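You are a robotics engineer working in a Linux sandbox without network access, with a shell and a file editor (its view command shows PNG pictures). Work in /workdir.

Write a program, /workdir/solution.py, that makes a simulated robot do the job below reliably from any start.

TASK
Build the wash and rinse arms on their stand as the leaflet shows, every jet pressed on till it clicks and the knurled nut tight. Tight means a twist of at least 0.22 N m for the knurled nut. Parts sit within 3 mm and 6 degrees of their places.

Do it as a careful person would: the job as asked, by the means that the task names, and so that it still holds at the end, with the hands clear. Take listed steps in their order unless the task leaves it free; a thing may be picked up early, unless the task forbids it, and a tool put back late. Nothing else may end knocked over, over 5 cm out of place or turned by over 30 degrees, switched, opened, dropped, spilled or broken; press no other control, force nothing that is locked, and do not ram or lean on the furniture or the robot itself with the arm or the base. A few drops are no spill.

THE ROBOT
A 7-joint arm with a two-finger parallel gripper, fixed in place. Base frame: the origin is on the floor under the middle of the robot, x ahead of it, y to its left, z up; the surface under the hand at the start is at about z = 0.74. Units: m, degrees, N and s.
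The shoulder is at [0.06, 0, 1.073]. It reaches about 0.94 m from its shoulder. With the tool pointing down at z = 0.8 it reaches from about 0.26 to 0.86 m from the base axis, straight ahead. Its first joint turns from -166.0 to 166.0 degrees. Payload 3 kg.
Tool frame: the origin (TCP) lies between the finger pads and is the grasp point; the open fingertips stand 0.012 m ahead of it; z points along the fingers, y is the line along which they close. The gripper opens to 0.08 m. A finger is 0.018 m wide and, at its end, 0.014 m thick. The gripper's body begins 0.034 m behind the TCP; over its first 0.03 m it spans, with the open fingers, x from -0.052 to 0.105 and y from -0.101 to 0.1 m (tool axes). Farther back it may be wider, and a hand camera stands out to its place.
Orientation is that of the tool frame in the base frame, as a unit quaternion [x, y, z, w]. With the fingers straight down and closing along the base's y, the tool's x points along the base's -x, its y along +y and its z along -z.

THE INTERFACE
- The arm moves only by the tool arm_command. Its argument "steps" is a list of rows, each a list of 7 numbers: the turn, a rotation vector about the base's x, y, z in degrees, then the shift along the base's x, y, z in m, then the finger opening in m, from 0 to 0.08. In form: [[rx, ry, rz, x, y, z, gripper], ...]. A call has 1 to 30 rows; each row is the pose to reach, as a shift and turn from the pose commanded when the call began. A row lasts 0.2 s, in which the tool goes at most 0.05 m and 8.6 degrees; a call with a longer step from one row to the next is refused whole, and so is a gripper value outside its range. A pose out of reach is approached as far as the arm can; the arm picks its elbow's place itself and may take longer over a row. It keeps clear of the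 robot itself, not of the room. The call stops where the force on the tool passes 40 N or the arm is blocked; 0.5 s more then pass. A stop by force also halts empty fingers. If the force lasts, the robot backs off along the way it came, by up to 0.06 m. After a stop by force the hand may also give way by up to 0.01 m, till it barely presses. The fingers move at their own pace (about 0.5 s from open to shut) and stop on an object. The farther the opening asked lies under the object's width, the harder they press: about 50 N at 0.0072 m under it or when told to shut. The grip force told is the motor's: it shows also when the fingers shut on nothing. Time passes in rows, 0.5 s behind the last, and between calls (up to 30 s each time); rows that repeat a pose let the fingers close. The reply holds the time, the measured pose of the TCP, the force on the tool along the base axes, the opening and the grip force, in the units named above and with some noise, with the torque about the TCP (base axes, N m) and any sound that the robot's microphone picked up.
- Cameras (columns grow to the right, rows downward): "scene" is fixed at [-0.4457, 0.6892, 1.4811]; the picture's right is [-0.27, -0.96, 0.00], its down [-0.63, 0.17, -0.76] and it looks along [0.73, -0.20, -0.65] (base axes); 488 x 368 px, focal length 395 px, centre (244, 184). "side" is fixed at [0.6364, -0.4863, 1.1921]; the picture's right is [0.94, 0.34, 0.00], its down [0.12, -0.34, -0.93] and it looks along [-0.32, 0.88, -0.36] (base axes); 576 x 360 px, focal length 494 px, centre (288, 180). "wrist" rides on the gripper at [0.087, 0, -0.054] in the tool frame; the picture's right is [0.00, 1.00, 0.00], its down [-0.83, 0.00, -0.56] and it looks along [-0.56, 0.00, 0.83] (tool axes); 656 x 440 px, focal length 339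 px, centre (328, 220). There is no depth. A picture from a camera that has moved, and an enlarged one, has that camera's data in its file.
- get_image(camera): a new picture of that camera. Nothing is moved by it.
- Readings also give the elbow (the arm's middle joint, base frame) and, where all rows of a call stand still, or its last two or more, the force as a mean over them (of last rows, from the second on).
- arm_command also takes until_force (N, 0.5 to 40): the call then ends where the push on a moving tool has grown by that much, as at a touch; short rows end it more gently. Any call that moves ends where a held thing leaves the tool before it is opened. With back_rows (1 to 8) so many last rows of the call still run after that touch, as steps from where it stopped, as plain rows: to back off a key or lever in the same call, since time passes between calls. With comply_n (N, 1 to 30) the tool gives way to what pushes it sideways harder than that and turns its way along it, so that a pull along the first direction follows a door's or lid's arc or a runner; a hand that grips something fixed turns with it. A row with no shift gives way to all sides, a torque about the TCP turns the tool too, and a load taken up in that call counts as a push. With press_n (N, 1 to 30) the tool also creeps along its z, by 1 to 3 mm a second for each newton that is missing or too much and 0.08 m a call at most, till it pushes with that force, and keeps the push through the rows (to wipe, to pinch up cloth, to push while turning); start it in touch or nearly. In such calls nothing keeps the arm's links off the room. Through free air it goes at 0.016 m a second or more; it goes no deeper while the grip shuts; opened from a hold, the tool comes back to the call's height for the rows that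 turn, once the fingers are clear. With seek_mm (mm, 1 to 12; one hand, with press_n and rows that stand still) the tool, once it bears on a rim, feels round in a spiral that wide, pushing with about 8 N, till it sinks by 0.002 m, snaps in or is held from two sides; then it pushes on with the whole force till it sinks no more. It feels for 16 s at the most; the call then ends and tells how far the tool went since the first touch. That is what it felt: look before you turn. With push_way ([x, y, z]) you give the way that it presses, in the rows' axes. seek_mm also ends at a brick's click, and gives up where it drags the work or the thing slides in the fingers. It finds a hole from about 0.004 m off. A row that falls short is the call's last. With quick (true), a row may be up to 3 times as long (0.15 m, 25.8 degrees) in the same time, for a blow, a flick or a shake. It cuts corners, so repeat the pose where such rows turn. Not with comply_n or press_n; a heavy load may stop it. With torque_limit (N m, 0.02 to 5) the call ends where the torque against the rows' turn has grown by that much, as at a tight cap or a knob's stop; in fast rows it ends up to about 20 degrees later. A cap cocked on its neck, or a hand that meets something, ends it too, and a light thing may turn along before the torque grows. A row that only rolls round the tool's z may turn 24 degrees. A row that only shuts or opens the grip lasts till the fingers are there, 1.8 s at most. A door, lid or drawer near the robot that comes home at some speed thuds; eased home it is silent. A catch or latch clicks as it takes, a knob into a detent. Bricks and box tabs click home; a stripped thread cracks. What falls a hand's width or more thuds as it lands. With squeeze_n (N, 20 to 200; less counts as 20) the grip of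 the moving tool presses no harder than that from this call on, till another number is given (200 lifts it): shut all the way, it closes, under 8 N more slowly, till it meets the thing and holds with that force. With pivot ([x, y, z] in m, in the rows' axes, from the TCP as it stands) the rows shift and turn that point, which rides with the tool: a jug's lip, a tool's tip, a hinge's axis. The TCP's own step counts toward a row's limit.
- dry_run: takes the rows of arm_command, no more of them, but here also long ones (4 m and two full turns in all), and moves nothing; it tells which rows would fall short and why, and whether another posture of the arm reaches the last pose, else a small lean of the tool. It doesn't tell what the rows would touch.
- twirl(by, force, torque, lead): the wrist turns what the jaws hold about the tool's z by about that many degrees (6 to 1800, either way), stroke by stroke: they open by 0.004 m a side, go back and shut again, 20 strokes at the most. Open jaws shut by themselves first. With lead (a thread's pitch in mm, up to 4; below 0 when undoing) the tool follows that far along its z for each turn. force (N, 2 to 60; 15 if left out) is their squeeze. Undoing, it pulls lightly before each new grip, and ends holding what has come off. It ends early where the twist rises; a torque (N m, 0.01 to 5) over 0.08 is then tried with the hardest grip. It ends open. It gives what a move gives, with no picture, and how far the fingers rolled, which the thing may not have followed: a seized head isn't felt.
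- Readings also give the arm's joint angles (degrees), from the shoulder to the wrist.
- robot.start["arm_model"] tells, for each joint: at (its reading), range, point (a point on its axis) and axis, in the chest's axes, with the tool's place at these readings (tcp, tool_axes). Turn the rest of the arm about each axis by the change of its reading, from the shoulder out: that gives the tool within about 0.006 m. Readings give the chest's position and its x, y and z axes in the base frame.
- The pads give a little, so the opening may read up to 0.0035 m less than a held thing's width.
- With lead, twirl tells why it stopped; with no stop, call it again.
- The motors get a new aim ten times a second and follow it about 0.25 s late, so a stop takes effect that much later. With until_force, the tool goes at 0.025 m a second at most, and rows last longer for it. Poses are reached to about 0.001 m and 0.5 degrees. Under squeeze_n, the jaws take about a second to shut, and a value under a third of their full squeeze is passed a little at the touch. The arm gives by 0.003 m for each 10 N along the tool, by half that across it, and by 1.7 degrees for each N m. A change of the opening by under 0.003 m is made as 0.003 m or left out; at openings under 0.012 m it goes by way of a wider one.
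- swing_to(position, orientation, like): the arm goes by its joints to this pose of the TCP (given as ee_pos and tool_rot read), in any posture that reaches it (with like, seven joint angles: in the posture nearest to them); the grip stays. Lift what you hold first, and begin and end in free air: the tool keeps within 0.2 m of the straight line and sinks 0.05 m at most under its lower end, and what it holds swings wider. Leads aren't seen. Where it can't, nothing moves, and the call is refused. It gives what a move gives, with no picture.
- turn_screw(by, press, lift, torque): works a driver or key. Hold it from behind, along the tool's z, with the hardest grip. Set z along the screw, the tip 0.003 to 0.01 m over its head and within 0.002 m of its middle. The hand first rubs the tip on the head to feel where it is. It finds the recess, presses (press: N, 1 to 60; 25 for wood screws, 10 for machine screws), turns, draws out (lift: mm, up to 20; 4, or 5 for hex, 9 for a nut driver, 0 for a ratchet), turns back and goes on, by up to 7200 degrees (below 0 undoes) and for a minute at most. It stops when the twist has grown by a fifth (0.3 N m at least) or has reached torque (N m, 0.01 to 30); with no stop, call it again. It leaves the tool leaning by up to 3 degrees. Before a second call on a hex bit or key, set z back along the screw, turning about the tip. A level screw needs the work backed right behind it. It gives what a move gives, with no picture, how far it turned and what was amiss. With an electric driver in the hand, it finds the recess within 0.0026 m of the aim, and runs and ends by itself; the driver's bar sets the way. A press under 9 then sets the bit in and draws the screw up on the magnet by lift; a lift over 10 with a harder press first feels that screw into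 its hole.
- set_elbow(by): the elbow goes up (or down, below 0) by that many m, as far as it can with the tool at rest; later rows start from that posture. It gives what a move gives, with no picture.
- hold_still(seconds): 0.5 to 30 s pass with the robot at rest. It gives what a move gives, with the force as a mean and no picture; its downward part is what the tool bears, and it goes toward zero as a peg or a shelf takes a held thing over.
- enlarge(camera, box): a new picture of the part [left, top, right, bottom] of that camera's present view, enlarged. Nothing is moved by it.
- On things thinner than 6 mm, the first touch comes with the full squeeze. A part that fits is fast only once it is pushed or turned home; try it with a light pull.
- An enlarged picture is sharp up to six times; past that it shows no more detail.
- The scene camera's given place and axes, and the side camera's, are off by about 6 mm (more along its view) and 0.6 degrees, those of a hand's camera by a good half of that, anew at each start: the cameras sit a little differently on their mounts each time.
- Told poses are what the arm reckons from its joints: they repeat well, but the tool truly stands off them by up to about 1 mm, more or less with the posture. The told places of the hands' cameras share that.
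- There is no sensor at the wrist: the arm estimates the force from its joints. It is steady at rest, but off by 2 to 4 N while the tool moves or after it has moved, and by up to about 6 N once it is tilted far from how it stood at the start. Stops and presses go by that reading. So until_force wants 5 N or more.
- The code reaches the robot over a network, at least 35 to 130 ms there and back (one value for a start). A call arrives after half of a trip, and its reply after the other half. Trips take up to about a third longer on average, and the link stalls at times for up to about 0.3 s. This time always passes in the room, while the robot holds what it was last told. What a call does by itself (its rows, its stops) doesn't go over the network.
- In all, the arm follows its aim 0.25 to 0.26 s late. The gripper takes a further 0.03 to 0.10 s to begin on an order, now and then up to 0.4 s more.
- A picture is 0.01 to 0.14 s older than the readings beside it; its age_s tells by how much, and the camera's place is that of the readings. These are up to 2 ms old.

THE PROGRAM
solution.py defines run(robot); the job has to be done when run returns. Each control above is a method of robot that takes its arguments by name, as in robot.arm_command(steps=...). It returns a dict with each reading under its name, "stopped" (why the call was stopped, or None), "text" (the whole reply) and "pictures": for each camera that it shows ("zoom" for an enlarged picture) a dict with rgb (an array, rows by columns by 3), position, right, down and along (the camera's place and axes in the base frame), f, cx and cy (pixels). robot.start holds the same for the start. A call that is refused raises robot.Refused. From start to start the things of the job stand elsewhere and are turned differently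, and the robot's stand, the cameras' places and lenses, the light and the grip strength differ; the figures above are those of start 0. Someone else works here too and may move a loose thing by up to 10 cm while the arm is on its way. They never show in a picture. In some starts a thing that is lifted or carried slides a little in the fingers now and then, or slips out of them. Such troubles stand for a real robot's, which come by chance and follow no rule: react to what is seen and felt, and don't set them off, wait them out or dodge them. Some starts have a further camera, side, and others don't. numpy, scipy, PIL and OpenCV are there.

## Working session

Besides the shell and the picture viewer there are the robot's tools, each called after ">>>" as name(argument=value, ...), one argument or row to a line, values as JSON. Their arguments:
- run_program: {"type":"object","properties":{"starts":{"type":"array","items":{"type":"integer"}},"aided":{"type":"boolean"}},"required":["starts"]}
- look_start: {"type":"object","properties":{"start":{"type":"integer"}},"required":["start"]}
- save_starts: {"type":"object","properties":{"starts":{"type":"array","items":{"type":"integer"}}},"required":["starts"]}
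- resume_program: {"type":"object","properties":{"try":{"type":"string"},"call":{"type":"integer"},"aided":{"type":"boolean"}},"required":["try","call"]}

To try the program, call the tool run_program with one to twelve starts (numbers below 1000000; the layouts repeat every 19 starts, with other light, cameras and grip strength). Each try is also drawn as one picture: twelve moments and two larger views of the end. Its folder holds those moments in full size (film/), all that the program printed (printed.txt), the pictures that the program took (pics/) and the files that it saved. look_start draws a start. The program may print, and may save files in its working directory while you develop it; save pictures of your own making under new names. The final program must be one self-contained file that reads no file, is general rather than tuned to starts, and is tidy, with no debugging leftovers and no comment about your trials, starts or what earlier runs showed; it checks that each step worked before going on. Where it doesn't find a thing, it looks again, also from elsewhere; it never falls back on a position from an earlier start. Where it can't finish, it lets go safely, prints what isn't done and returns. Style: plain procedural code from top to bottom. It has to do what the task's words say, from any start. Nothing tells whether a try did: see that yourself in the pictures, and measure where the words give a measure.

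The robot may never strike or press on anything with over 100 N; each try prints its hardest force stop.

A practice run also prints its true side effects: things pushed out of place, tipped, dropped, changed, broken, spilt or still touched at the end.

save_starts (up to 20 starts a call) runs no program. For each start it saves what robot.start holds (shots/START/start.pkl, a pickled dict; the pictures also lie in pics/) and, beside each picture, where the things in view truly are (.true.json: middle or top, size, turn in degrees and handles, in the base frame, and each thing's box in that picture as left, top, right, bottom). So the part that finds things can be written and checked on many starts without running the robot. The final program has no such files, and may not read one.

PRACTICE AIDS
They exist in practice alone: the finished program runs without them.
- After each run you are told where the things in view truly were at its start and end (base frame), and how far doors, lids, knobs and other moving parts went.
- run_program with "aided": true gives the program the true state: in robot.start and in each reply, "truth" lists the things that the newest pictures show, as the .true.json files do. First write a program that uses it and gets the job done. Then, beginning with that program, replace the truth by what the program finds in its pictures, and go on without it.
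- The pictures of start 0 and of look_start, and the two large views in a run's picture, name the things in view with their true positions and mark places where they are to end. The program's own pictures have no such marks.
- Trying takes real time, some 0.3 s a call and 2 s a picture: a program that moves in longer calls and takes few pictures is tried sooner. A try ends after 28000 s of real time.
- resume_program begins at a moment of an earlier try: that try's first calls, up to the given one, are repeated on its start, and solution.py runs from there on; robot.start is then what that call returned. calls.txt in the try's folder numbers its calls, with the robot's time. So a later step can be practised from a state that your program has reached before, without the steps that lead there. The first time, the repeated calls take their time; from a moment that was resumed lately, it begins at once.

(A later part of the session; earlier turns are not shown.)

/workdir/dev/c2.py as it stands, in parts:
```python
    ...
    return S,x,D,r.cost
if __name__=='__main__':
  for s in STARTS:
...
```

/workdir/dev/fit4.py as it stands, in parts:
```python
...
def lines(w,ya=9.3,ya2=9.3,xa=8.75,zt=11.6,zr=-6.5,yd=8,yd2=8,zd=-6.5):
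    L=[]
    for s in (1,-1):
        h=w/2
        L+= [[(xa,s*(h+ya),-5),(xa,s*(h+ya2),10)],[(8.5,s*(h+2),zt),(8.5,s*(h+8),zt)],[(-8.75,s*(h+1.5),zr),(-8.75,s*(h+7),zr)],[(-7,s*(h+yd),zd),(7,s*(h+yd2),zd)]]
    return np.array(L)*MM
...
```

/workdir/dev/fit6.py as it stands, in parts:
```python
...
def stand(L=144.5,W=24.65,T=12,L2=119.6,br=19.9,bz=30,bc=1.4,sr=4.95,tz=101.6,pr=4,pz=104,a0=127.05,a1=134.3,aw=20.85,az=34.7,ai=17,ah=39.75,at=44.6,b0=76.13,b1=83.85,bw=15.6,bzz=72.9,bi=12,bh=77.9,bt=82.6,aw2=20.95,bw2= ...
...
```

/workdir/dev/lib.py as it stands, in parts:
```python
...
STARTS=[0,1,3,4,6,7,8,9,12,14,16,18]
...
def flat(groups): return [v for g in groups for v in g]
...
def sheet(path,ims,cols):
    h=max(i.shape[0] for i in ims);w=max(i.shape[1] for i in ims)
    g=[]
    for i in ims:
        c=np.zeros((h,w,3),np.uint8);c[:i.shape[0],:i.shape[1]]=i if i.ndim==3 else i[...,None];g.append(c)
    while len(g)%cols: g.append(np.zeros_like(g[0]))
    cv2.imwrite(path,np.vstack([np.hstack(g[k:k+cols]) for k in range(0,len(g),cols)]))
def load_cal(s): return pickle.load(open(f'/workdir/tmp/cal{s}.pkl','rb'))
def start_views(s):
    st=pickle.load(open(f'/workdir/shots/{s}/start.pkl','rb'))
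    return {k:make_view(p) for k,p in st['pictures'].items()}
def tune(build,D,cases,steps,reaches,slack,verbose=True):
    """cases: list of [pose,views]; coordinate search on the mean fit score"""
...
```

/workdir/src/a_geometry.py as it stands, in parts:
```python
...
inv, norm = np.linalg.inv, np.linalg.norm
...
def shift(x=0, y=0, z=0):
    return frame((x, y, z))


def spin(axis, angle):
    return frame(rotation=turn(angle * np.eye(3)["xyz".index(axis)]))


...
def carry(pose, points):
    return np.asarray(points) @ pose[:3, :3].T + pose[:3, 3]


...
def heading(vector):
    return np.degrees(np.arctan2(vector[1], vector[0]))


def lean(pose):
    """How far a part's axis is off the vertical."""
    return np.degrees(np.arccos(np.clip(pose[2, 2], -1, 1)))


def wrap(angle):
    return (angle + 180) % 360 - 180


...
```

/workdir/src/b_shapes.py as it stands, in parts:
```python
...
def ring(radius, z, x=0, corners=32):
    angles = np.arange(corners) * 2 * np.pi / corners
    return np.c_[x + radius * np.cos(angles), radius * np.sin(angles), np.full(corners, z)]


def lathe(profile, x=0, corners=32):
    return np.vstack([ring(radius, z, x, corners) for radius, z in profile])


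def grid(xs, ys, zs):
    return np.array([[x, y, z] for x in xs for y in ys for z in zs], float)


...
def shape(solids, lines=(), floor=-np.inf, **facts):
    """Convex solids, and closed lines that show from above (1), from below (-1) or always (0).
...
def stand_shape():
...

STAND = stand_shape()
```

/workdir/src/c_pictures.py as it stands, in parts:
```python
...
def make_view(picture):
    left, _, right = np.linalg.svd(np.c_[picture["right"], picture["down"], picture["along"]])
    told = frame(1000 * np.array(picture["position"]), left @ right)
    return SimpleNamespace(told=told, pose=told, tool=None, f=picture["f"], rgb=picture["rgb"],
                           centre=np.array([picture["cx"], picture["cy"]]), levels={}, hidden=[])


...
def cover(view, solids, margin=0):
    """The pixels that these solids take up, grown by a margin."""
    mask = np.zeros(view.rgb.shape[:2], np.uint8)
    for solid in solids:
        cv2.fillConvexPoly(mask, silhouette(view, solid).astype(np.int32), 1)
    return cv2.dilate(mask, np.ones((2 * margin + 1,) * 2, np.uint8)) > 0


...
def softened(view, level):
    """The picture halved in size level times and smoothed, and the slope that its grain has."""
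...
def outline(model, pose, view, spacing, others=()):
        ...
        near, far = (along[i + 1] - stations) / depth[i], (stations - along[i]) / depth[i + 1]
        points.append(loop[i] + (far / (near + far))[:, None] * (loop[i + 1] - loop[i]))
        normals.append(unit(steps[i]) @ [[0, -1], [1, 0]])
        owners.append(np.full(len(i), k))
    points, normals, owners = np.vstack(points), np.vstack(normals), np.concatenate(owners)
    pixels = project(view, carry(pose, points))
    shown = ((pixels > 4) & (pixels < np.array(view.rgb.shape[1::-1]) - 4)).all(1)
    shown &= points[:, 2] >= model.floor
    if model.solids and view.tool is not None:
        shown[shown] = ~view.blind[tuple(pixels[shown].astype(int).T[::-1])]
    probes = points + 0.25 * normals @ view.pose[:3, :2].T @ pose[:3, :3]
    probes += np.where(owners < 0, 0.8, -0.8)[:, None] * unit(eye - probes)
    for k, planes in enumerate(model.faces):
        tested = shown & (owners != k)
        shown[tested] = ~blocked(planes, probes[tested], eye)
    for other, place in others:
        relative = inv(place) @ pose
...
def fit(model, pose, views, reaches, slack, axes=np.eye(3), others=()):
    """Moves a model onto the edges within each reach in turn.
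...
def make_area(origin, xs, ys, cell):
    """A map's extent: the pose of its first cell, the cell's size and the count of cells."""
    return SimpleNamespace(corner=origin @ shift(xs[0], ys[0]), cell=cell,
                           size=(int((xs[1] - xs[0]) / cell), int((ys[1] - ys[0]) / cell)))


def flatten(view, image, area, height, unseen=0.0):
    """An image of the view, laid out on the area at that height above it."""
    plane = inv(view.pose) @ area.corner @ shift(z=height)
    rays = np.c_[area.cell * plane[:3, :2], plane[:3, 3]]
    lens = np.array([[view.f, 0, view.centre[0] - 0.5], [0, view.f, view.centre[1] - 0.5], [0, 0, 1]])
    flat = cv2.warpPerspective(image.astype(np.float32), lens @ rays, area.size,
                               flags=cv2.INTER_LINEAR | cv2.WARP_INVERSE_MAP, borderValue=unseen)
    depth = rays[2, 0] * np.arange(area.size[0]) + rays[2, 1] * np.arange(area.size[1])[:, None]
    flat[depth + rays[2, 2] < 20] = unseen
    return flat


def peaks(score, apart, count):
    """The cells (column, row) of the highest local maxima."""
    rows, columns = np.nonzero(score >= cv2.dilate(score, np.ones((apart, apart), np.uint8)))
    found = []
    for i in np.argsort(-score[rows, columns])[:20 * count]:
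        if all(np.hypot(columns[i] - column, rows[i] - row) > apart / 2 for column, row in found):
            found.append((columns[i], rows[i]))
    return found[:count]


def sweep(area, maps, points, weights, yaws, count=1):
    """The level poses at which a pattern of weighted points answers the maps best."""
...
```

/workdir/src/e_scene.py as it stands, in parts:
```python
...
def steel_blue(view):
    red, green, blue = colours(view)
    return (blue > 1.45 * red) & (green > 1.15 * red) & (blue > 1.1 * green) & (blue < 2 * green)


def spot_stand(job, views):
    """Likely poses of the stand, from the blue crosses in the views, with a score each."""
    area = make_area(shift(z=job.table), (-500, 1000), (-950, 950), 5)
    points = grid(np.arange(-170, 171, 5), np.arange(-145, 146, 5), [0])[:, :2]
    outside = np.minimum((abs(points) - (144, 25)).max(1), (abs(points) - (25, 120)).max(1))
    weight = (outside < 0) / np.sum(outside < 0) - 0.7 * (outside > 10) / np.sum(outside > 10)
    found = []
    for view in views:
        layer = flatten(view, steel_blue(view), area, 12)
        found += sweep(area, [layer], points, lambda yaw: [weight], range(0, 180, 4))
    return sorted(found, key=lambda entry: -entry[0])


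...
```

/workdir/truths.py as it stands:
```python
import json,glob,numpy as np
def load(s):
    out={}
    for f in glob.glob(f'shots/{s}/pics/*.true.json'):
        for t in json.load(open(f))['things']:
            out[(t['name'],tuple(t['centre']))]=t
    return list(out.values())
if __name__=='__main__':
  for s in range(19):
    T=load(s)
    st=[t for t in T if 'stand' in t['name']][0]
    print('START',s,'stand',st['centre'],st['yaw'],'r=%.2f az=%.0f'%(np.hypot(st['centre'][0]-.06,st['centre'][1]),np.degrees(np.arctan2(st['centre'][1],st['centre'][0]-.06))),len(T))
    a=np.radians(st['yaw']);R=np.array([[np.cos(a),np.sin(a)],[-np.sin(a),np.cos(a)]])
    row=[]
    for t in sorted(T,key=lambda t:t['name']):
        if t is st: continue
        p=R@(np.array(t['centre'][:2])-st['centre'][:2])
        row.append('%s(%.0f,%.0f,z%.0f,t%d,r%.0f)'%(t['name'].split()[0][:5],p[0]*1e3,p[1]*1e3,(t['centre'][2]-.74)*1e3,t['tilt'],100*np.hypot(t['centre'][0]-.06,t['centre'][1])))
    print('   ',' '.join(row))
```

View /workdir/tmp/a.png

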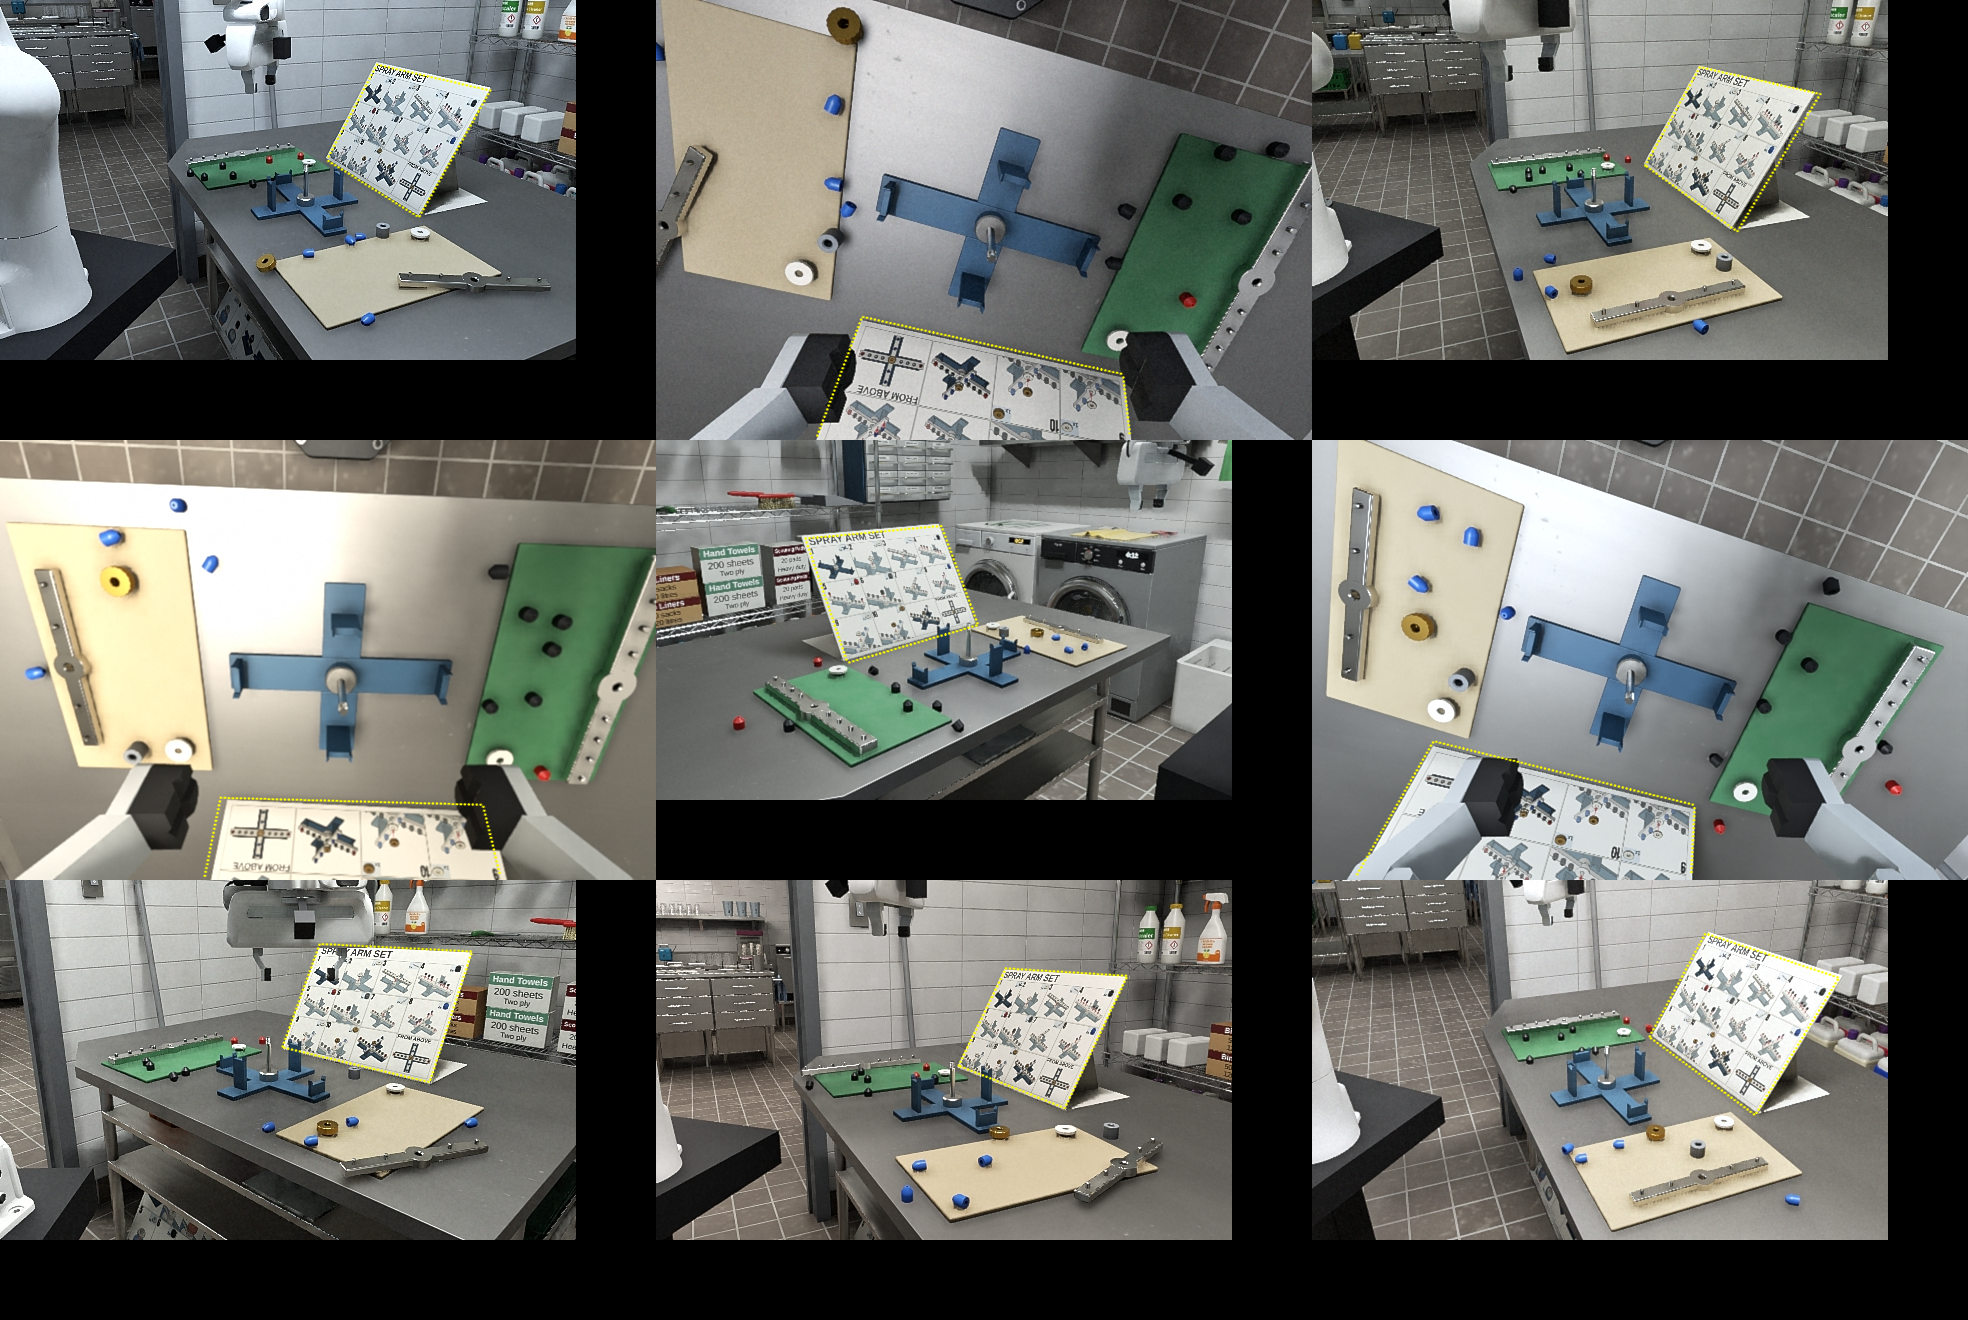

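```bash
cd /workdir/dev && cat > c6.py <<'EOF'
from lib import *
def leaf(w=210,L=300,a=30,z0=2):
    q=grid((-w,w),(0,3),(0,L))
    return shape([carry(shift(z=z0)@spin('x',-a),q)])
init={0:(-74,196,1.5),3:(-31,226,0),6:(32,210,1.5),7:(38,220,1),14:(-98,190,2),16:(8,226,-1.5)}
cases=[];J={}
for s,(x,y,yaw) in init.items():
    job,log=J[s]=load_cal(s); P=job.stand@shift(x,y,0)@spin('z',yaw)
    V=flat(log['first']+log['survey'])
    f=fit(leaf(),P,V,(10,6,4),(10,10,.01,.001,.001,3)); cases.append([f.pose,V]); print(f.score)
D=tune(leaf,dict(w=210,L=300,a=30,z0=2),cases,dict(w=1.5,a=.7,z0=1.5),(3,2),(3,3,.01,.001,.001,1))
ims=[]
for s,(P,V) in zip(init,cases):
    area=make_area(P@shift(z=D['z0'])@spin('x',90-D['a']),(-220,220),(-10,310),.7)
    L=[]
    for v in V:
        im=v.rgb.astype(np.float32); im[v.blind]=np.nan
        L.append(flatten(v,im,area,0,(np.nan,)*3))
    m=np.nanmedian(L,0); sv=start_views(s)['side']; m=np.where(np.isnan(m),flatten(sv,sv.rgb,area,0),m)
    ims.append(m[::-1,:,::-1].astype(np.uint8))
sheet('../tmp/a.png',ims,3)
def mat(w=100,l=170,h=8): return shape([grid((-w,w),(-l,l),(-50,h))],floor=h-.1)
for name,init in (('green',{3:(-296,0,0),7:(-290,-6,0),14:(-287,-24,0)}),('beige',{3:(284,0,0),4:(292,-24,0),7:(290,-4,0)})):
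    cases=[]
    for s,(x,y,yaw) in init.items():
        job,log=load_cal(s); P=job.stand@shift(x,y,0)@spin('z',yaw); V=flat(log['first']+log['survey'])
        f=fit(mat(),P,V,(10,6,4),(10,10,.01,.001,.001,3)); cases.append([f.pose,V]); print(f.score)
    print(name,tune(mat,dict(w=100,l=170,h=8),cases,dict(w=1,l=1,h=1),(2,1.5),(3,3,.01,.001,.001,1),False))
EOF
python3 c6.py 2>/dev/null
```

```text
0.6504158829220122
0.4208167386466602
0.6990182831751963
0.6070409802980071
0.6847697599376753
0.6238419341663543
w 211.45 [0.55 0.59 0.59 0.66 0.58]
a 29.67 [0.65 0.66 0.66 0.65 0.63]
z0 5.0 [0.59 0.63 0.66 0.69 0.73]
w 210.62 [0.75 0.79 0.73 0.69 0.68]
a 29.44 [0.79 0.79 0.79 0.79 0.77]
z0 5.69 [0.74 0.77 0.79 0.8  0.79]
0.7384434691257382
0.7027373613637552
0.6264522895816055
green {'w': 99.38122920952169, 'l': 169.19018948259816, 'h': 8.14757221674122}
0.8175473490295136
0.7125697965469261
0.6824264930841358
beige {'w': 98.75275649418914, 'l': 169.10966145463365, 'h': 8.34449996163679}
```

View /workdir/tmp/a.png

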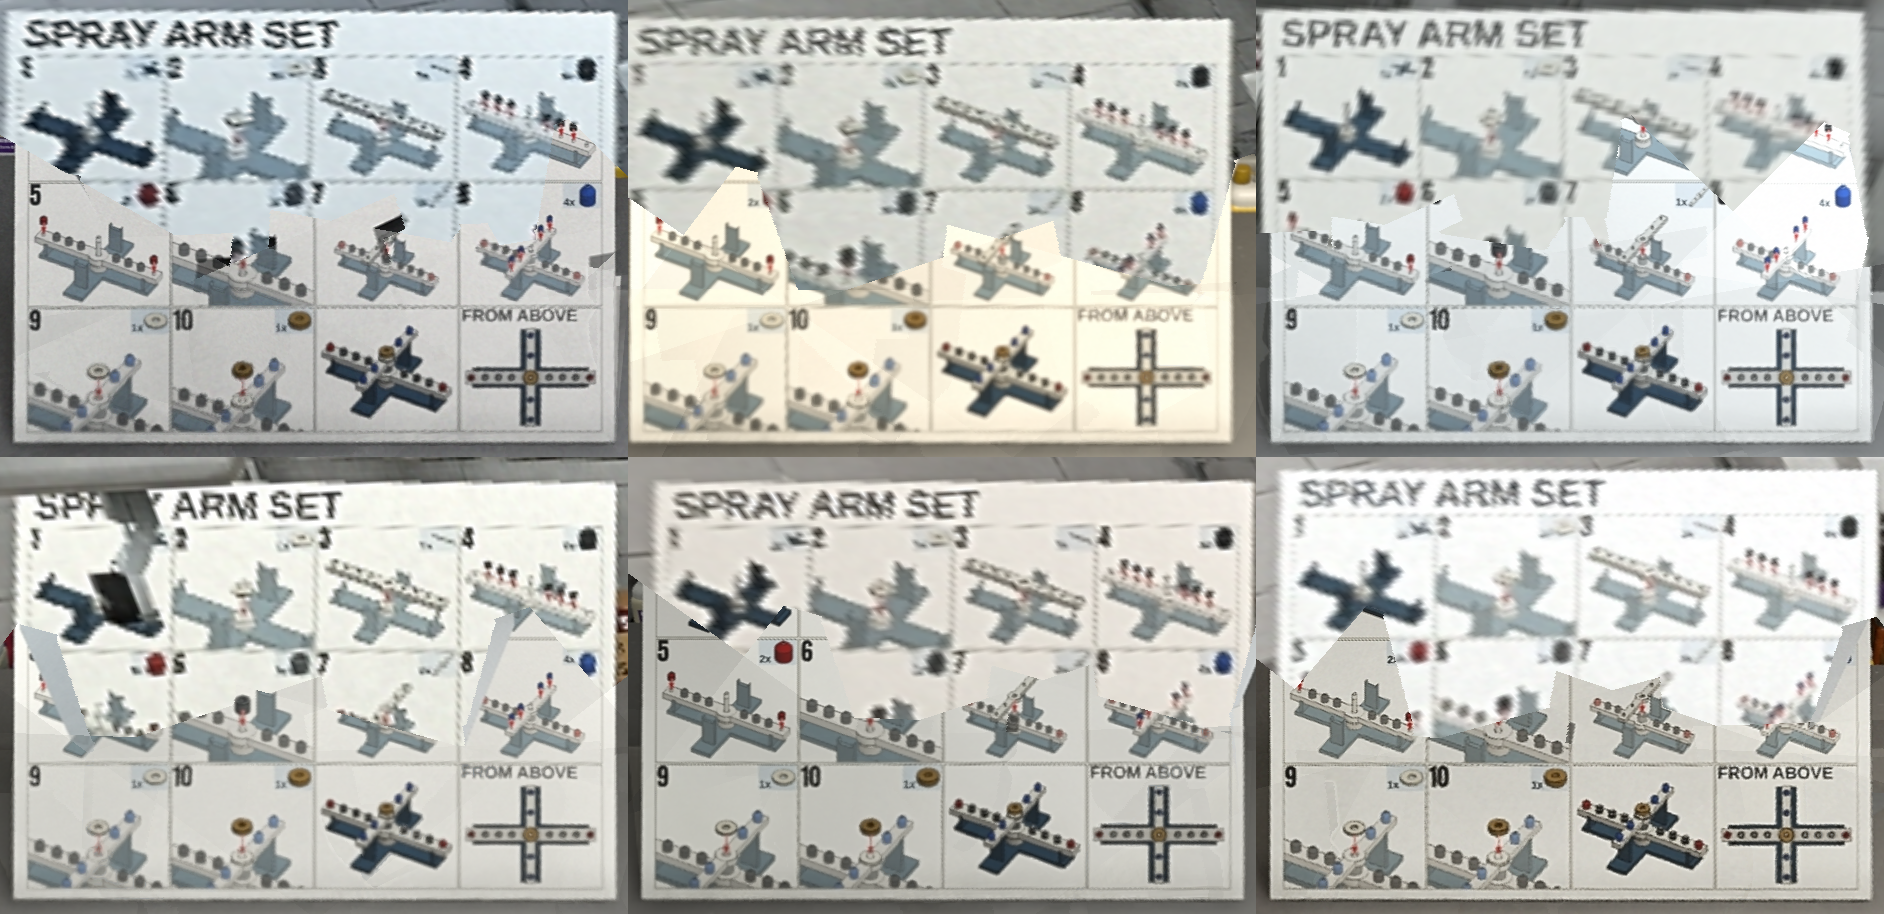

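```bash
cd /workdir && python3 - <<'EOF'
p='src/b_shapes.py'
s=open(p).read()
s=s.replace('''STAND = stand_shape()
''','''def round_shape(name, profile, rings, rests, **facts):
    """A turned part, with its origin in its middle. It can lie at the leans named as rests."""
    return shape([lathe(profile)], [(ring(radius, z), side) for radius, z, side in rings], name=name,
                 radius=profile[0][0], half=profile[-1][1], rests=rests, **facts)


def jet_shape(colour, radius, socket):
    rings = [(radius, 3.5, 0), (radius, -9.5, -1), (socket, -9.5, -1), (3.4, 9.5, 1), (1.55, 9.5, 1)]
    return round_shape(colour + " jet", [(radius, -9.5), (radius, 3.5), (3.4, 9.5)], rings,
                       (0, 90, 131, 180), colour=colour, family="jet", flank=(-9.5, 3.5))


def collar_shape(name, colour, radius, half, bore, rests):
    rings = [(r, side * half, side) for r in (radius, bore) for side in (1, -1)]
    return round_shape(name, [(radius, -half), (radius, half)], rings, rests,
                       colour=colour, family="collar", flank=(-half, half))


def arm_shape(name, length, radius, half, hub, nipples, nipple_radius):
    solids = [grid((-length, length), (-radius, radius), (-half, half)), lathe([(hub, -half), (hub, half)])]
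    stub = [(nipple_radius, half), (nipple_radius, half + 7.1), (nipple_radius - 0.9, half + 8)]
    solids += [lathe(stub, end * x, 16) for x in nipples for end in (1, -1)]
    neck = np.degrees(np.arcsin(radius / hub))
    arc = np.radians(np.linspace(neck, 180 - neck, 9))
    side = np.vstack([[length, radius], hub * np.c_[np.cos(arc), np.sin(arc)], [-length, radius]])
    rim = np.c_[np.vstack([side, -side]), np.full(2 * len(side), half)]
    return shape(solids, [(rim, 1), (ring(7, half), 1)], floor=0, name=name, family="arm",
                 radius=radius, half=half, hub=hub, length=length, flank=(-half, half))


STAND = stand_shape()
MAT = shape([grid((-99.3, 99.3), (-169.2, 169.2), (-50, 8))], floor=7.9)
LEAFLET = shape([carry(shift(z=5.5) @ spin("x", -29.6), grid((-210.5, 210.5), (0, 3), (0, 297)))])
WASHER = collar_shape("washer", "white", 18, 2.5, 6.5, (0,))
BUSH = collar_shape("bush", "grey", 13, 11, 6.5, (0, 90))
NUT = collar_shape("nut", "brass", 17, 6, 6, (0,))
BLACK_JET, RED_JET, BLUE_JET = jet_shape("black", 9, 5), jet_shape("red", 9, 5), jet_shape("blue", 8, 4)
LONG_ARM = arm_shape("long arm", 160.2, 14.7, 8, 23.9, (47, 80, 113, 148), 4)
SHORT_ARM = arm_shape("short arm", 119.7, 9.8, 6.5, 18.85, (55, 105), 3)
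''')
open(p,'w').write(s)
EOF
cd dev && cat > d1.py <<'EOF'
from lib import *
def mosaic(views,images,area,height,pick=np.nanmedian):
    L=[]
    for v,im in zip(views,images):
        im=np.array(im,np.float32); im[v.blind]=np.nan
        L.append(flatten(v,im,area,height,(np.nan,)*4))
    return np.nan_to_num(pick(L,0))
def edge_maps(views,area,height):
    total=np.zeros((3,)+area.size[::-1],np.float32)
    for view in views:
        image=np.log(softened(view,0)[0]+20); image[view.blind]=np.nan
        flat=flatten(view,image,area,height,(np.nan,)*3)
        dy,dx=np.gradient(flat,axis=(0,1))
        strength=(dx*dx+dy*dy).sum(2)+0.06**2
        total+=np.nan_to_num([(dx*dx-dy*dy).sum(2)/strength,(2*dx*dy).sum(2)/strength,strength*0+1])
    return [cv2.GaussianBlur(layer/(total[2]+.3),(0,0),1) for layer in total[:2]]
def spot(job,model,views,rim,area,yaws,count):
    rim=np.array(rim,float)
    steps=np.roll(rim,-1,0)-rim
    pts=[];ang=[]
    for a,d in zip(rim,steps):
        n=int(norm(d)/2)+1
        pts+= [a+d*(k+.5)/n for k in range(n)]; ang+=[heading(d)+90]*n
    pts=np.array(pts);ang=np.array(ang)
    maps=edge_maps(views,area,rim[0,2])
    return sweep(area,maps,pts[:,:2],lambda yaw:[np.cos(np.radians(2*(ang+yaw)))/len(ang),np.sin(np.radians(2*(ang+yaw)))/len(ang)],yaws,count)
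if __name__=='__main__':
  for s in STARTS:
    job,log=load_cal(s); V=flat(log['first']+log['survey']); S=job.stand; t=time.time()
    area=make_area(S,(-600,600),(-340,400),2.5)
    def show(tag,m,c,slack,reaches=(6,4,2.5,1.5),dz=0):
        out=[]
        for sc,P in c:
            f=fit(m,P@shift(z=dz),V,reaches,slack,P[:3,:3]); R=inv(S)@f.pose
            out.append('%.2f/%.2f(%.0f,%.0f,%.1f,%.0f,t%.0f)'%(sc,f.score,*R[:3,3],heading(R[:3,0]),lean(R)))
        print(s,tag,*out)
    show('mat',MAT,spot(job,MAT,V,[(-99,-169,8),(99,-169,8),(99,169,8),(-99,169,8)],area,np.arange(0,180,2),4),(5,5,.01,.001,.001,2))
    show('leaf',LEAFLET,spot(job,LEAFLET,V,[(-210,0,5.5),(210,0,5.5)],make_area(S,(-500,500),(100,400),2.5),np.arange(-40,40,1),4),(20,5,.01,.001,.001,2),(20,12,6,4,2.5,1.5))
    for m in (LONG_ARM,SHORT_ARM):
        show(m.name,m,spot(job,m,V,m.lines[0][0]+[0,0,8+m.half],area,np.arange(0,180,2),4),(8,5,4,8,4,2),dz=8+m.half)
        T=[t_ for t_ in truths.load(s) if t_['name'].startswith(m.name[:4])][0]; print('   true',carry(inv(S),1000*np.array(T['centre'])),round(wrap(T['yaw']-heading(S[:3,0]))),T['tilt'])
    print(round(time.time()-t,1))
EOF
python3 d1.py 2>/dev/null
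```

```text
0 mat 0.51/0.72(291,17,-0.0,3,t0) 0.44/0.58(-289,-12,0.0,3,t0) 0.34/0.39(-247,-10,0.0,3,t0) 0.33/0.44(293,-26,-0.0,3,t0)
0 leaf 0.74/0.82(-75,199,0.0,2,t0) 0.32/0.20(267,189,-0.0,-0,t0) 0.31/0.39(298,189,0.0,3,t0) 0.31/0.39(393,193,0.0,3,t0)
0 long arm 0.57/0.67(-366,-30,14.3,96,t4) 0.34/0.37(-150,174,5.8,-0,t7) 0.34/0.48(-121,180,0.1,1,t7) 0.32/0.36(-357,-126,15.0,96,t4)
```

```bash
cd /workdir/dev && python3 -c "
from lib import *
for t in truths.load(0)[:18]: print(t)
" | cut -c1-330 | head -8
```

```text
(no output)
```

```bash
cd /workdir && sed -i "s#f'shots/#f'/workdir/shots/#" truths.py && cd dev && python3 -c "
from lib import *
for t in truths.load(0)[:18]: print(t)
" | cut -c1-330 | head -4;  python3 d1.py 2>/dev/null
```

```text
{'name': 'spray arm stand', 'centre': [0.333, 0.476, 0.792], 'size': [0.29, 0.24, 0.104], 'yaw': -48.0, 'tilt': 0, 'foot_top_z': [0.74, 0.844], 'box': [204, 155, 286, 229]}
{'name': 'thrust washer', 'centre': [0.261, 0.728, 0.758], 'size': [0.036, 0.034, 0.005], 'yaw': -45.0, 'tilt': 0, 'foot_top_z': [0.756, 0.761], 'box': [146, 220, 161, 231]}
{'name': 'long wash arm', 'centre': [0.066, 0.726, 0.76], 'size': [0.324, 0.046, 0.024], 'yaw': -133.0, 'tilt': 0, 'foot_top_z': [0.748, 0.772], 'box': [101, 257, 234, 329]}
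{'name': 'spacer bush', 'centre': [0.518, 0.387, 0.759], 'size': [0.026, 0.025, 0.022], 'yaw': -73.0, 'tilt': 0, 'foot_top_z': [0.748, 0.77], 'box': [251, 141, 259, 152]}
0 mat 0.51/0.72(291,17,-0.0,3,t0) 0.44/0.58(-289,-12,0.0,3,t0) 0.34/0.39(-247,-10,0.0,3,t0) 0.33/0.44(293,-26,-0.0,3,t0)
0 leaf 0.74/0.82(-75,199,0.0,2,t0) 0.32/0.20(267,189,-0.0,-0,t0) 0.31/0.39(298,189,0.0,3,t0) 0.31/0.39(393,193,0.0,3,t0)
0 long arm 0.57/0.67(-366,-30,14.3,96,t4) 0.34/0.37(-150,174,5.8,-0,t7) 0.34/0.48(-121,180,0.1,1,t7) 0.32/0.36(-357,-126,15.0,96,t4)
   true [-364.52  -30.55   21.36] -85 0
0 short arm 0.44/0.44(-339,-36,16.5,95,t4) 0.42/0.40(-343,6,16.5,95,t4) 0.40/0.59(394,119,13.4,69,t4) 0.32/0.48(-123,183,6.4,1,t18)
   true [393.95 118.61  19.36] -112 7
3.9
1 mat 0.56/0.74(280,-38,-0.0,171,t0) 0.51/0.66(-293,50,0.0,171,t0) 0.38/0.47(274,-80,-0.0,171,t0) 0.37/0.46(-299,8,-0.0,171,t0)
1 leaf 0.75/0.84(-60,237,0.0,-9,t0) 0.31/0.36(326,129,0.0,-9,t0) 0.31/0.30(293,134,0.0,-9,t0) 0.31/0.32(395,118,0.0,-9,t0)
1 long arm 0.58/0.64(-356,61,13.8,81,t6) 0.40/0.41(335,-48,14.6,81,t2) 0.38/0.42(-324,47,17.5,81,t10) 0.32/0.26(337,-87,13.9,84,t2)
   true [-354.34   60.61   20.72] 81 0
1 short arm 0.55/0.64(340,-47,17.1,81,t7) 0.47/0.42(-330,57,13.9,82,t2) 0.34/0.46(-146,235,6.9,170,t11) 0.34/0.46(-116,230,7.0,170,t12)
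   true [341.67 -47.    18.72] 81 0
4.3
3 mat 0.62/0.83(284,-3,0.0,0,t0) 0.61/0.72(-297,-3,0.0,-0,t0) 0.43/0.53(284,-47,-0.0,0,t0) 0.42/0.58(17,128,0.0,89,t0)
3 leaf 0.77/0.88(-43,231,0.0,-2,t0) 0.33/0.32(395,168,0.0,-0,t0) 0.33/0.27(176,168,0.0,0,t0) 0.33/0.33(289,168,0.0,-0,t0)
3 long arm 0.67/0.63(-360,-2,14.2,90,t6) 0.41/0.41(340,-5,13.8,89,t2) 0.40/0.39(-327,-8,16.6,90,t8) 0.34/0.34(53,-227,17.8,0,t13)
   true [-357.44   -1.69   19.73] 90 0
3 short arm 0.59/0.66(346,-3,14.2,90,t1) 0.49/0.41(-334,-7,15.2,91,t7) 0.46/0.36(-333,35,15.2,90,t6) 0.46/0.37(-334,-52,14.8,90,t7)
   true [345.42  -3.5   17.73] 90 0
4.5
4 mat 0.58/0.49(-311,-42,-0.0,3,t0) 0.55/0.66(292,-23,0.0,0,t0) 0.38/0.32(24,81,0.0,89,t0) 0.38/0.45(292,-65,0.0,0,t0)
4 leaf 0.73/0.77(50,190,0.0,-5,t0) 0.31/0.37(364,148,0.0,0,t0) 0.22/0.17(-271,131,-0.0,3,t0) 0.22/0.18(-220,132,-0.0,2,t0)
4 long arm 0.61/0.65(-375,-44,14.9,94,t6) 0.36/0.36(369,-19,12.6,1,t1) 0.36/0.43(-342,-47,17.5,94,t10) 0.33/0.28(-403,-49,14.3,94,t5)
   true [-373.97  -42.64   20.73] 94 0
4 short arm 0.52/0.64(378,-14,16.3,0,t4) 0.44/0.37(-349,-48,15.3,94,t1) 0.42/0.34(-353,-3,14.6,94,t1) 0.37/0.44(-400,-41,17.4,94,t3)
   true [380.18 -15.41  18.73] -179 0
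4.9
6 mat 0.60/0.74(-288,11,-0.0,1,t0) 0.58/0.79(284,15,0.0,178,t0) 0.39/0.35(282,-19,0.0,178,t0) 0.37/0.45(-287,-31,0.0,2,t0)
6 leaf 0.72/0.76(30,215,0.0,2,t0) 0.32/0.44(337,185,0.0,-2,t0) 0.31/0.40(381,183,0.0,-2,t0) 0.31/0.41(394,183,0.0,-2,t0)
6 long arm 0.65/0.64(-350,10,15.9,92,t4) 0.41/0.43(-319,7,17.0,92,t7) 0.40/0.37(340,8,15.1,88,t3) 0.32/0.46(384,-167,1.5,2,t4)
   true [-350.62   12.08   21.19] 91 0
6 short arm 0.54/0.63(346,14,15.0,88,t1) 0.48/0.45(-326,4,15.1,92,t9) 0.45/0.41(-326,47,15.8,91,t7) 0.34/0.40(-54,198,6.5,-1,t21)
   true [346.56  14.29  19.19] 87 0
4.9
7 mat 0.61/0.71(-290,-5,0.0,-0,t0) 0.57/0.68(290,-5,-0.0,0,t0) 0.42/0.44(289,-49,-0.0,0,t0) 0.42/0.48(-290,-49,0.0,-0,t0)
7 leaf 0.78/0.86(39,225,0.0,1,t0) 0.35/0.35(303,167,0.0,0,t0) 0.34/0.37(389,167,0.0,-0,t0) 0.34/0.35(363,167,0.0,-0,t0)
7 long arm 0.64/0.66(-354,-5,14.7,90,t5) 0.42/0.39(-321,-13,17.2,90,t8) 0.31/0.14(45,-238,18.7,0,t37) 0.30/0.44(-5,204,2.3,1,t6)
   true [-352.99   -5.51   20.62] 90 0
7 short arm 0.50/0.46(-326,-4,17.0,90,t2) 0.48/0.39(-326,-51,17.3,90,t4) 0.39/0.68(404,-102,12.2,66,t5) 0.33/0.49(-42,206,9.1,2,t20)
   true [ 403.03 -102.84   17.62] 66 7
4.7
8 mat 0.58/0.64(-298,-6,-0.0,176,t0) 0.53/0.74(274,-54,0.0,179,t0) 0.40/0.44(273,-87,0.0,179,t0) 0.37/0.39(275,-21,0.0,179,t0)
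8 leaf 0.76/0.78(44,202,0.0,-13,t0) 0.35/0.28(163,120,0.0,-1,t0) 0.30/0.31(281,117,0.0,-1,t0) 0.30/0.31(359,115,0.0,-1,t0)
8 long arm 0.63/0.64(-360,-1,15.2,86,t6) 0.41/0.44(330,-55,15.2,88,t5) 0.41/0.45(-329,-6,15.7,86,t5) 0.34/0.42(329,-95,15.3,88,t5)
   true [-360.79   -0.41   20.15] 86 0
8 short arm 0.56/0.63(336,-55,14.8,89,t1) 0.49/0.49(-334,-3,16.2,86,t1) 0.46/0.43(-331,34,16.5,86,t2) 0.33/0.43(-43,207,7.2,165,t18)
   true [335.07 -55.22  18.15] 89 0
4.1
9 mat 0.61/0.78(-292,-35,-0.0,2,t0) 0.54/0.78(288,-11,-0.0,3,t0) 0.50/0.70(-28,72,-0.0,93,t0) 0.47/0.61(16,74,-0.0,93,t0)
9 leaf 0.75/0.89(31,176,-0.0,3,t0) 0.32/0.38(331,162,0.0,2,t0) 0.32/0.45(394,165,-0.0,2,t0) 0.29/0.26(412,134,-0.0,11,t0)
9 long arm 0.62/0.66(-354,-37,15.4,92,t4) 0.41/0.45(-323,-37,16.1,92,t8) 0.37/0.40(377,105,13.0,12,t6) 0.33/0.46(91,160,4.1,5,t2)
   true [-353.46  -36.39   20.83] 92 0
9 short arm 0.49/0.47(-329,-35,16.4,92,t4) 0.48/0.71(379,110,14.4,10,t2) 0.46/0.42(-327,-79,16.5,92,t4) 0.45/0.42(-330,3,16.1,92,t3)
   true [379.37 109.77  18.83] -169 0
4.2
12 mat 0.60/0.69(-271,0,-0.0,-0,t0) 0.57/0.74(301,19,0.0,-0,t0) 0.43/0.38(-271,-38,-0.0,-0,t0) 0.43/0.47(450,-16,-0.0,2,t0)
12 leaf 0.74/0.82(59,243,0.0,-1,t0) 0.34/0.28(279,191,0.0,-0,t0) 0.34/0.25(196,191,0.0,-0,t0) 0.34/0.27(236,191,0.0,-0,t0)
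12 long arm 0.65/0.64(-334,1,15.3,90,t5) 0.42/0.42(357,14,14.9,89,t3) 0.36/0.41(-302,-5,16.6,89,t8) 0.35/0.49(-38,-218,1.7,1,t22)
   true [-333.37    1.07   20.13] 90 0
12 short arm 0.56/0.70(364,18,13.7,90,t2) 0.45/0.40(-308,-1,15.9,90,t8) 0.42/0.35(-309,-41,15.2,90,t0) 0.41/0.40(-309,42,13.9,90,t2)
   true [362.46  17.39  18.13] 90 0
4.5
14 mat 0.58/0.66(-288,-24,-0.0,-1,t0) 0.51/0.74(283,-29,-0.0,178,t0) 0.40/0.37(-288,-67,-0.0,-1,t0) 0.38/0.35(-287,12,-0.0,-0,t0)
14 leaf 0.76/0.89(-101,189,0.0,3,t0) 0.32/0.43(-104,350,-0.0,3,t0) 0.28/0.32(-397,148,0.0,-0,t0) 0.28/0.33(-354,147,0.0,-0,t0)
14 long arm 0.51/0.69(-400,-58,11.4,89,t10) 0.42/0.35(-371,-59,16.3,89,t8) 0.36/0.36(-166,160,9.1,-1,t14) 0.36/0.42(-400,-114,12.1,90,t10)
   true [-399.51  -58.5    18.98] 89 15
14 short arm 0.53/0.39(-376,-62,16.1,89,t4) 0.46/0.61(376,80,13.7,109,t3) 0.42/0.40(-404,-57,10.6,92,t10) 0.39/0.43(-407,-99,9.1,90,t7)
   true [375.43  78.22  18.98] -72 0
4.6
16 mat 0.58/0.77(280,0,-0.0,176,t0) 0.56/0.68(-300,46,-0.0,176,t0) 0.42/0.47(277,-40,-0.0,176,t0) 0.41/0.62(18,130,0.0,88,t0)
16 leaf 0.74/0.87(7,232,0.0,-2,t0) 0.32/0.35(387,164,0.0,-4,t0) 0.32/0.37(356,166,0.0,-4,t0) 0.32/0.31(277,172,0.0,-4,t0)
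16 long arm 0.59/0.58(-364,52,13.8,86,t3) 0.39/0.40(336,-8,14.3,86,t1) 0.33/0.38(-369,-35,15.0,87,t6) 0.31/0.31(333,-43,14.6,85,t1)
   true [-361.85   50.33   20.26] 86 0
16 short arm 0.54/0.68(342,-4,13.9,86,t2) 0.44/0.37(-339,53,12.0,87,t7) 0.41/0.35(-342,9,13.0,86,t3) 0.36/0.35(-388,53,16.1,85,t2)
   true [341.78  -3.68  18.26] 86 0
4.6
18 mat 0.56/0.68(-291,-63,-0.0,7,t0) 0.53/0.73(292,4,0.0,5,t0) 0.38/0.35(295,-29,-0.0,5,t0) 0.37/0.44(-248,-57,-0.0,8,t0)
18 leaf 0.75/0.88(-23,199,0.0,6,t0) 0.32/0.44(391,184,0.0,5,t0) 0.32/0.38(336,180,0.0,5,t0) 0.32/0.24(243,172,0.0,5,t0)
18 long arm 0.63/0.68(-354,-70,14.4,98,t5) 0.37/0.43(-323,-70,15.0,97,t4) 0.31/0.36(397,22,11.1,115,t2) 0.31/0.26(-381,-78,16.0,97,t2)
   true [-353.91  -70.63   20.02] 97 0
18 short arm 0.46/0.44(-330,-66,13.0,98,t6) 0.43/0.39(-324,-112,14.3,98,t5) 0.42/0.59(397,33,13.8,115,t3) 0.34/0.33(-387,-30,13.6,98,t1)
   true [397.11  32.24  18.02] -65 8
4.3
```

```bash
cd /workdir/dev && cat > d2.py <<'EOF'
from d1 import *
def furniture(job,V):
    S=job.stand; area=make_area(S,(-600,600),(-340,400),2.5)
    job.mats=[fit(MAT,P,V,(6,4,2.5,1.5),(5,5,.01,.001,.001,2)).pose for sc,P in spot(job,MAT,V,[(-99,-169,8),(99,-169,8),(99,169,8),(-99,169,8)],area,np.arange(0,180,2),2)]
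    P=spot(job,LEAFLET,V,[(-210,0,5.5),(210,0,5.5)],make_area(S,(-500,500),(100,400),2.5),np.arange(-40,40,1),1)[0][1]
    job.leaflet=fit(LEAFLET,P,V,(20,12,6,4,2.5,1.5),(20,5,.01,.001,.001,2),P[:3,:3]).pose
    for v in V: v.blind=v.blind|cover(v,[carry(job.leaflet,LEAFLET.solids[0])]+[carry(S,np.maximum(q,[-999,-999,0])) for q in STAND.solids],3)
    job.arms=[]
    for m in (LONG_ARM,SHORT_ARM):
        F=[fit(m,P@shift(z=8+m.half),V,(6,4,2.5,1.5),(8,5,4,3,4,2),P[:3,:3]) for sc,P in spot(job,m,V,m.lines[0][0]+[0,0,8+m.half],area,np.arange(0,180,2),4)]
        f=max(F,key=lambda f:f.score); job.arms.append(f.pose)
        for v in V: v.blind=v.blind|cover(v,[carry(f.pose,q) for q in m.solids],2)
if __name__=='__main__':
  ims=[]
  for s in STARTS:
    job,log=load_cal(s); V=flat(log['first']+log['survey']); S=job.stand; t=time.time()
    furniture(job,V)
    for v in V: v.levels={}
    pickle.dump((job,V),open(f'../tmp/fur{s}.pkl','wb'))
    area=make_area(S,(-560,560),(-300,420),2)
    FG=[np.log(softened(v,0)[0]+15)-np.log(cv2.medianBlur(v.rgb,41)+15.) for v in V]
    m=mosaic(V,FG,area,12)
    ims.append(np.clip(128+m*200,0,255).astype(np.uint8)[::-1,:,::-1].copy())
  sheet('../tmp/a.png',ims,3)
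EOF
python3 d2.py 2>/dev/null
```

```text
(no output)
```

View /workdir/tmp/a.png

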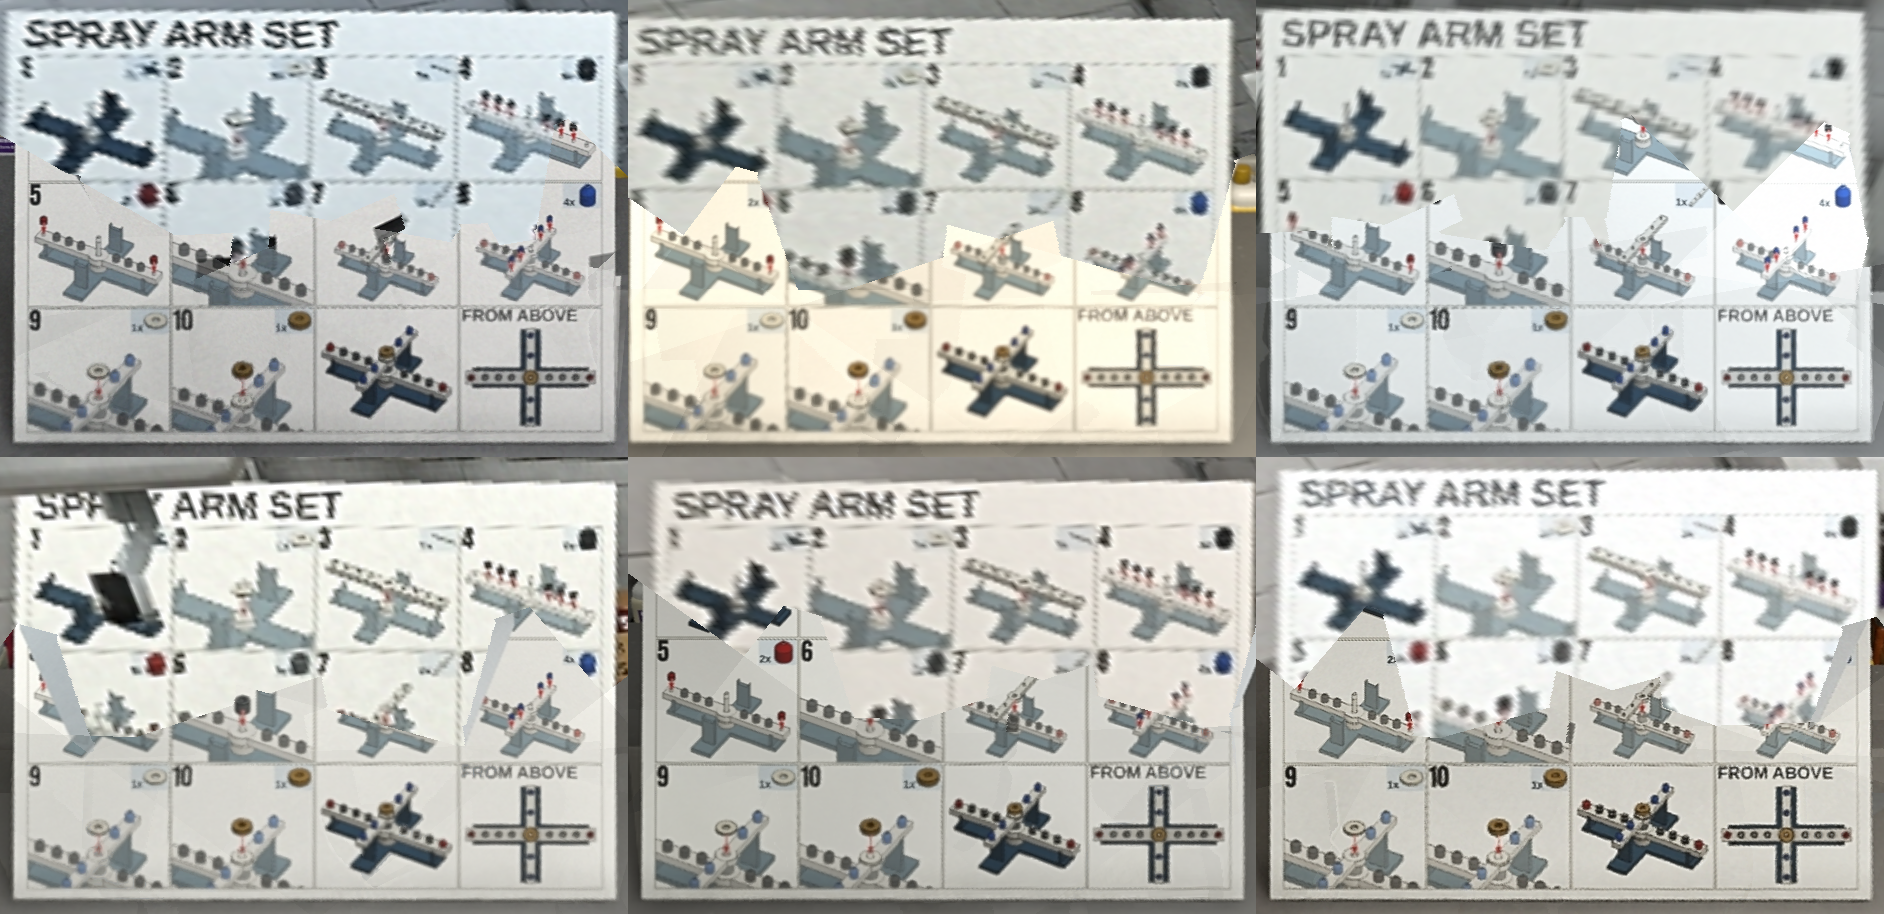

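```bash
cd /workdir/dev && python3 -W ignore d2.py 2>&1 | tail -8
```

```text
    m=mosaic(V,FG,area,12)
  File "/workdir/dev/d1.py", line 6, in mosaic
    L.append(flatten(v,im,area,height,(np.nan,)*4))
             ~~~~~~~^^^^^^^^^^^^^^^^^^^^^^^^^^^^^^
  File "/workdir/src/c_pictures.py", line 194, in flatten
    flat[depth + rays[2, 2] < 20] = unseen
    ~~~~^^^^^^^^^^^^^^^^^^^^^^^^^
ValueError: shape mismatch: value array of shape (4,) could not be broadcast to indexing result of shape (0,3)
```

```bash
cd /workdir && python3 - <<'EOF'
p='src/c_pictures.py'
s=open(p).read()
a=s.index('def flatten'); b=s.index('def peaks')
s=s[:a]+'''def flatten(view, image, area, height):
    """An image of the view, laid out on the area at that height. What isn't seen is not a number."""
    plane = inv(view.pose) @ area.corner @ shift(z=height)
    rays = np.c_[area.cell * plane[:3, :2], plane[:3, 3]]
    lens = np.array([[view.f, 0, view.centre[0] - 0.5], [0, view.f, view.centre[1] - 0.5], [0, 0, 1]])
    image = np.array(image, np.float32)
    image[view.blind] = np.nan
    flat = cv2.warpPerspective(image, lens @ rays, area.size, borderValue=(np.nan,) * 4,
                               flags=cv2.INTER_LINEAR | cv2.WARP_INVERSE_MAP)
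    depth = rays[2, 0] * np.arange(area.size[0]) + rays[2, 1] * np.arange(area.size[1])[:, None]
    flat[depth + rays[2, 2] < 20] = np.nan
    return flat


'''+s[b:]
s=s.replace('''levels={}, hidden=[])''','''levels={},
                           blind=np.zeros(picture["rgb"].shape[:2], bool))''')
s=s.replace("if model.solids and view.tool is not None:","if model.solids:")
open(p,'w').write(s)
p='src/e_scene.py'
s=open(p).read()
s=s.replace("layer = flatten(view, steel_blue(view), area, 12)","layer = np.nan_to_num(flatten(view, steel_blue(view), area, 12))")
open(p,'w').write(s)
p='dev/d1.py'
s=open(p).read()
s=s.replace("""        im=np.array(im,np.float32); im[v.blind]=np.nan
        L.append(flatten(v,im,area,height,(np.nan,)*4))""","        L.append(flatten(v,im,area,height))").replace("; image[view.blind]=np.nan","").replace("height,(np.nan,)*3)","height)")
open(p,'w').write(s)
EOF
cd dev; python3 -W ignore d2.py 2>&1 | tail -8
```

```text
(no output)
```

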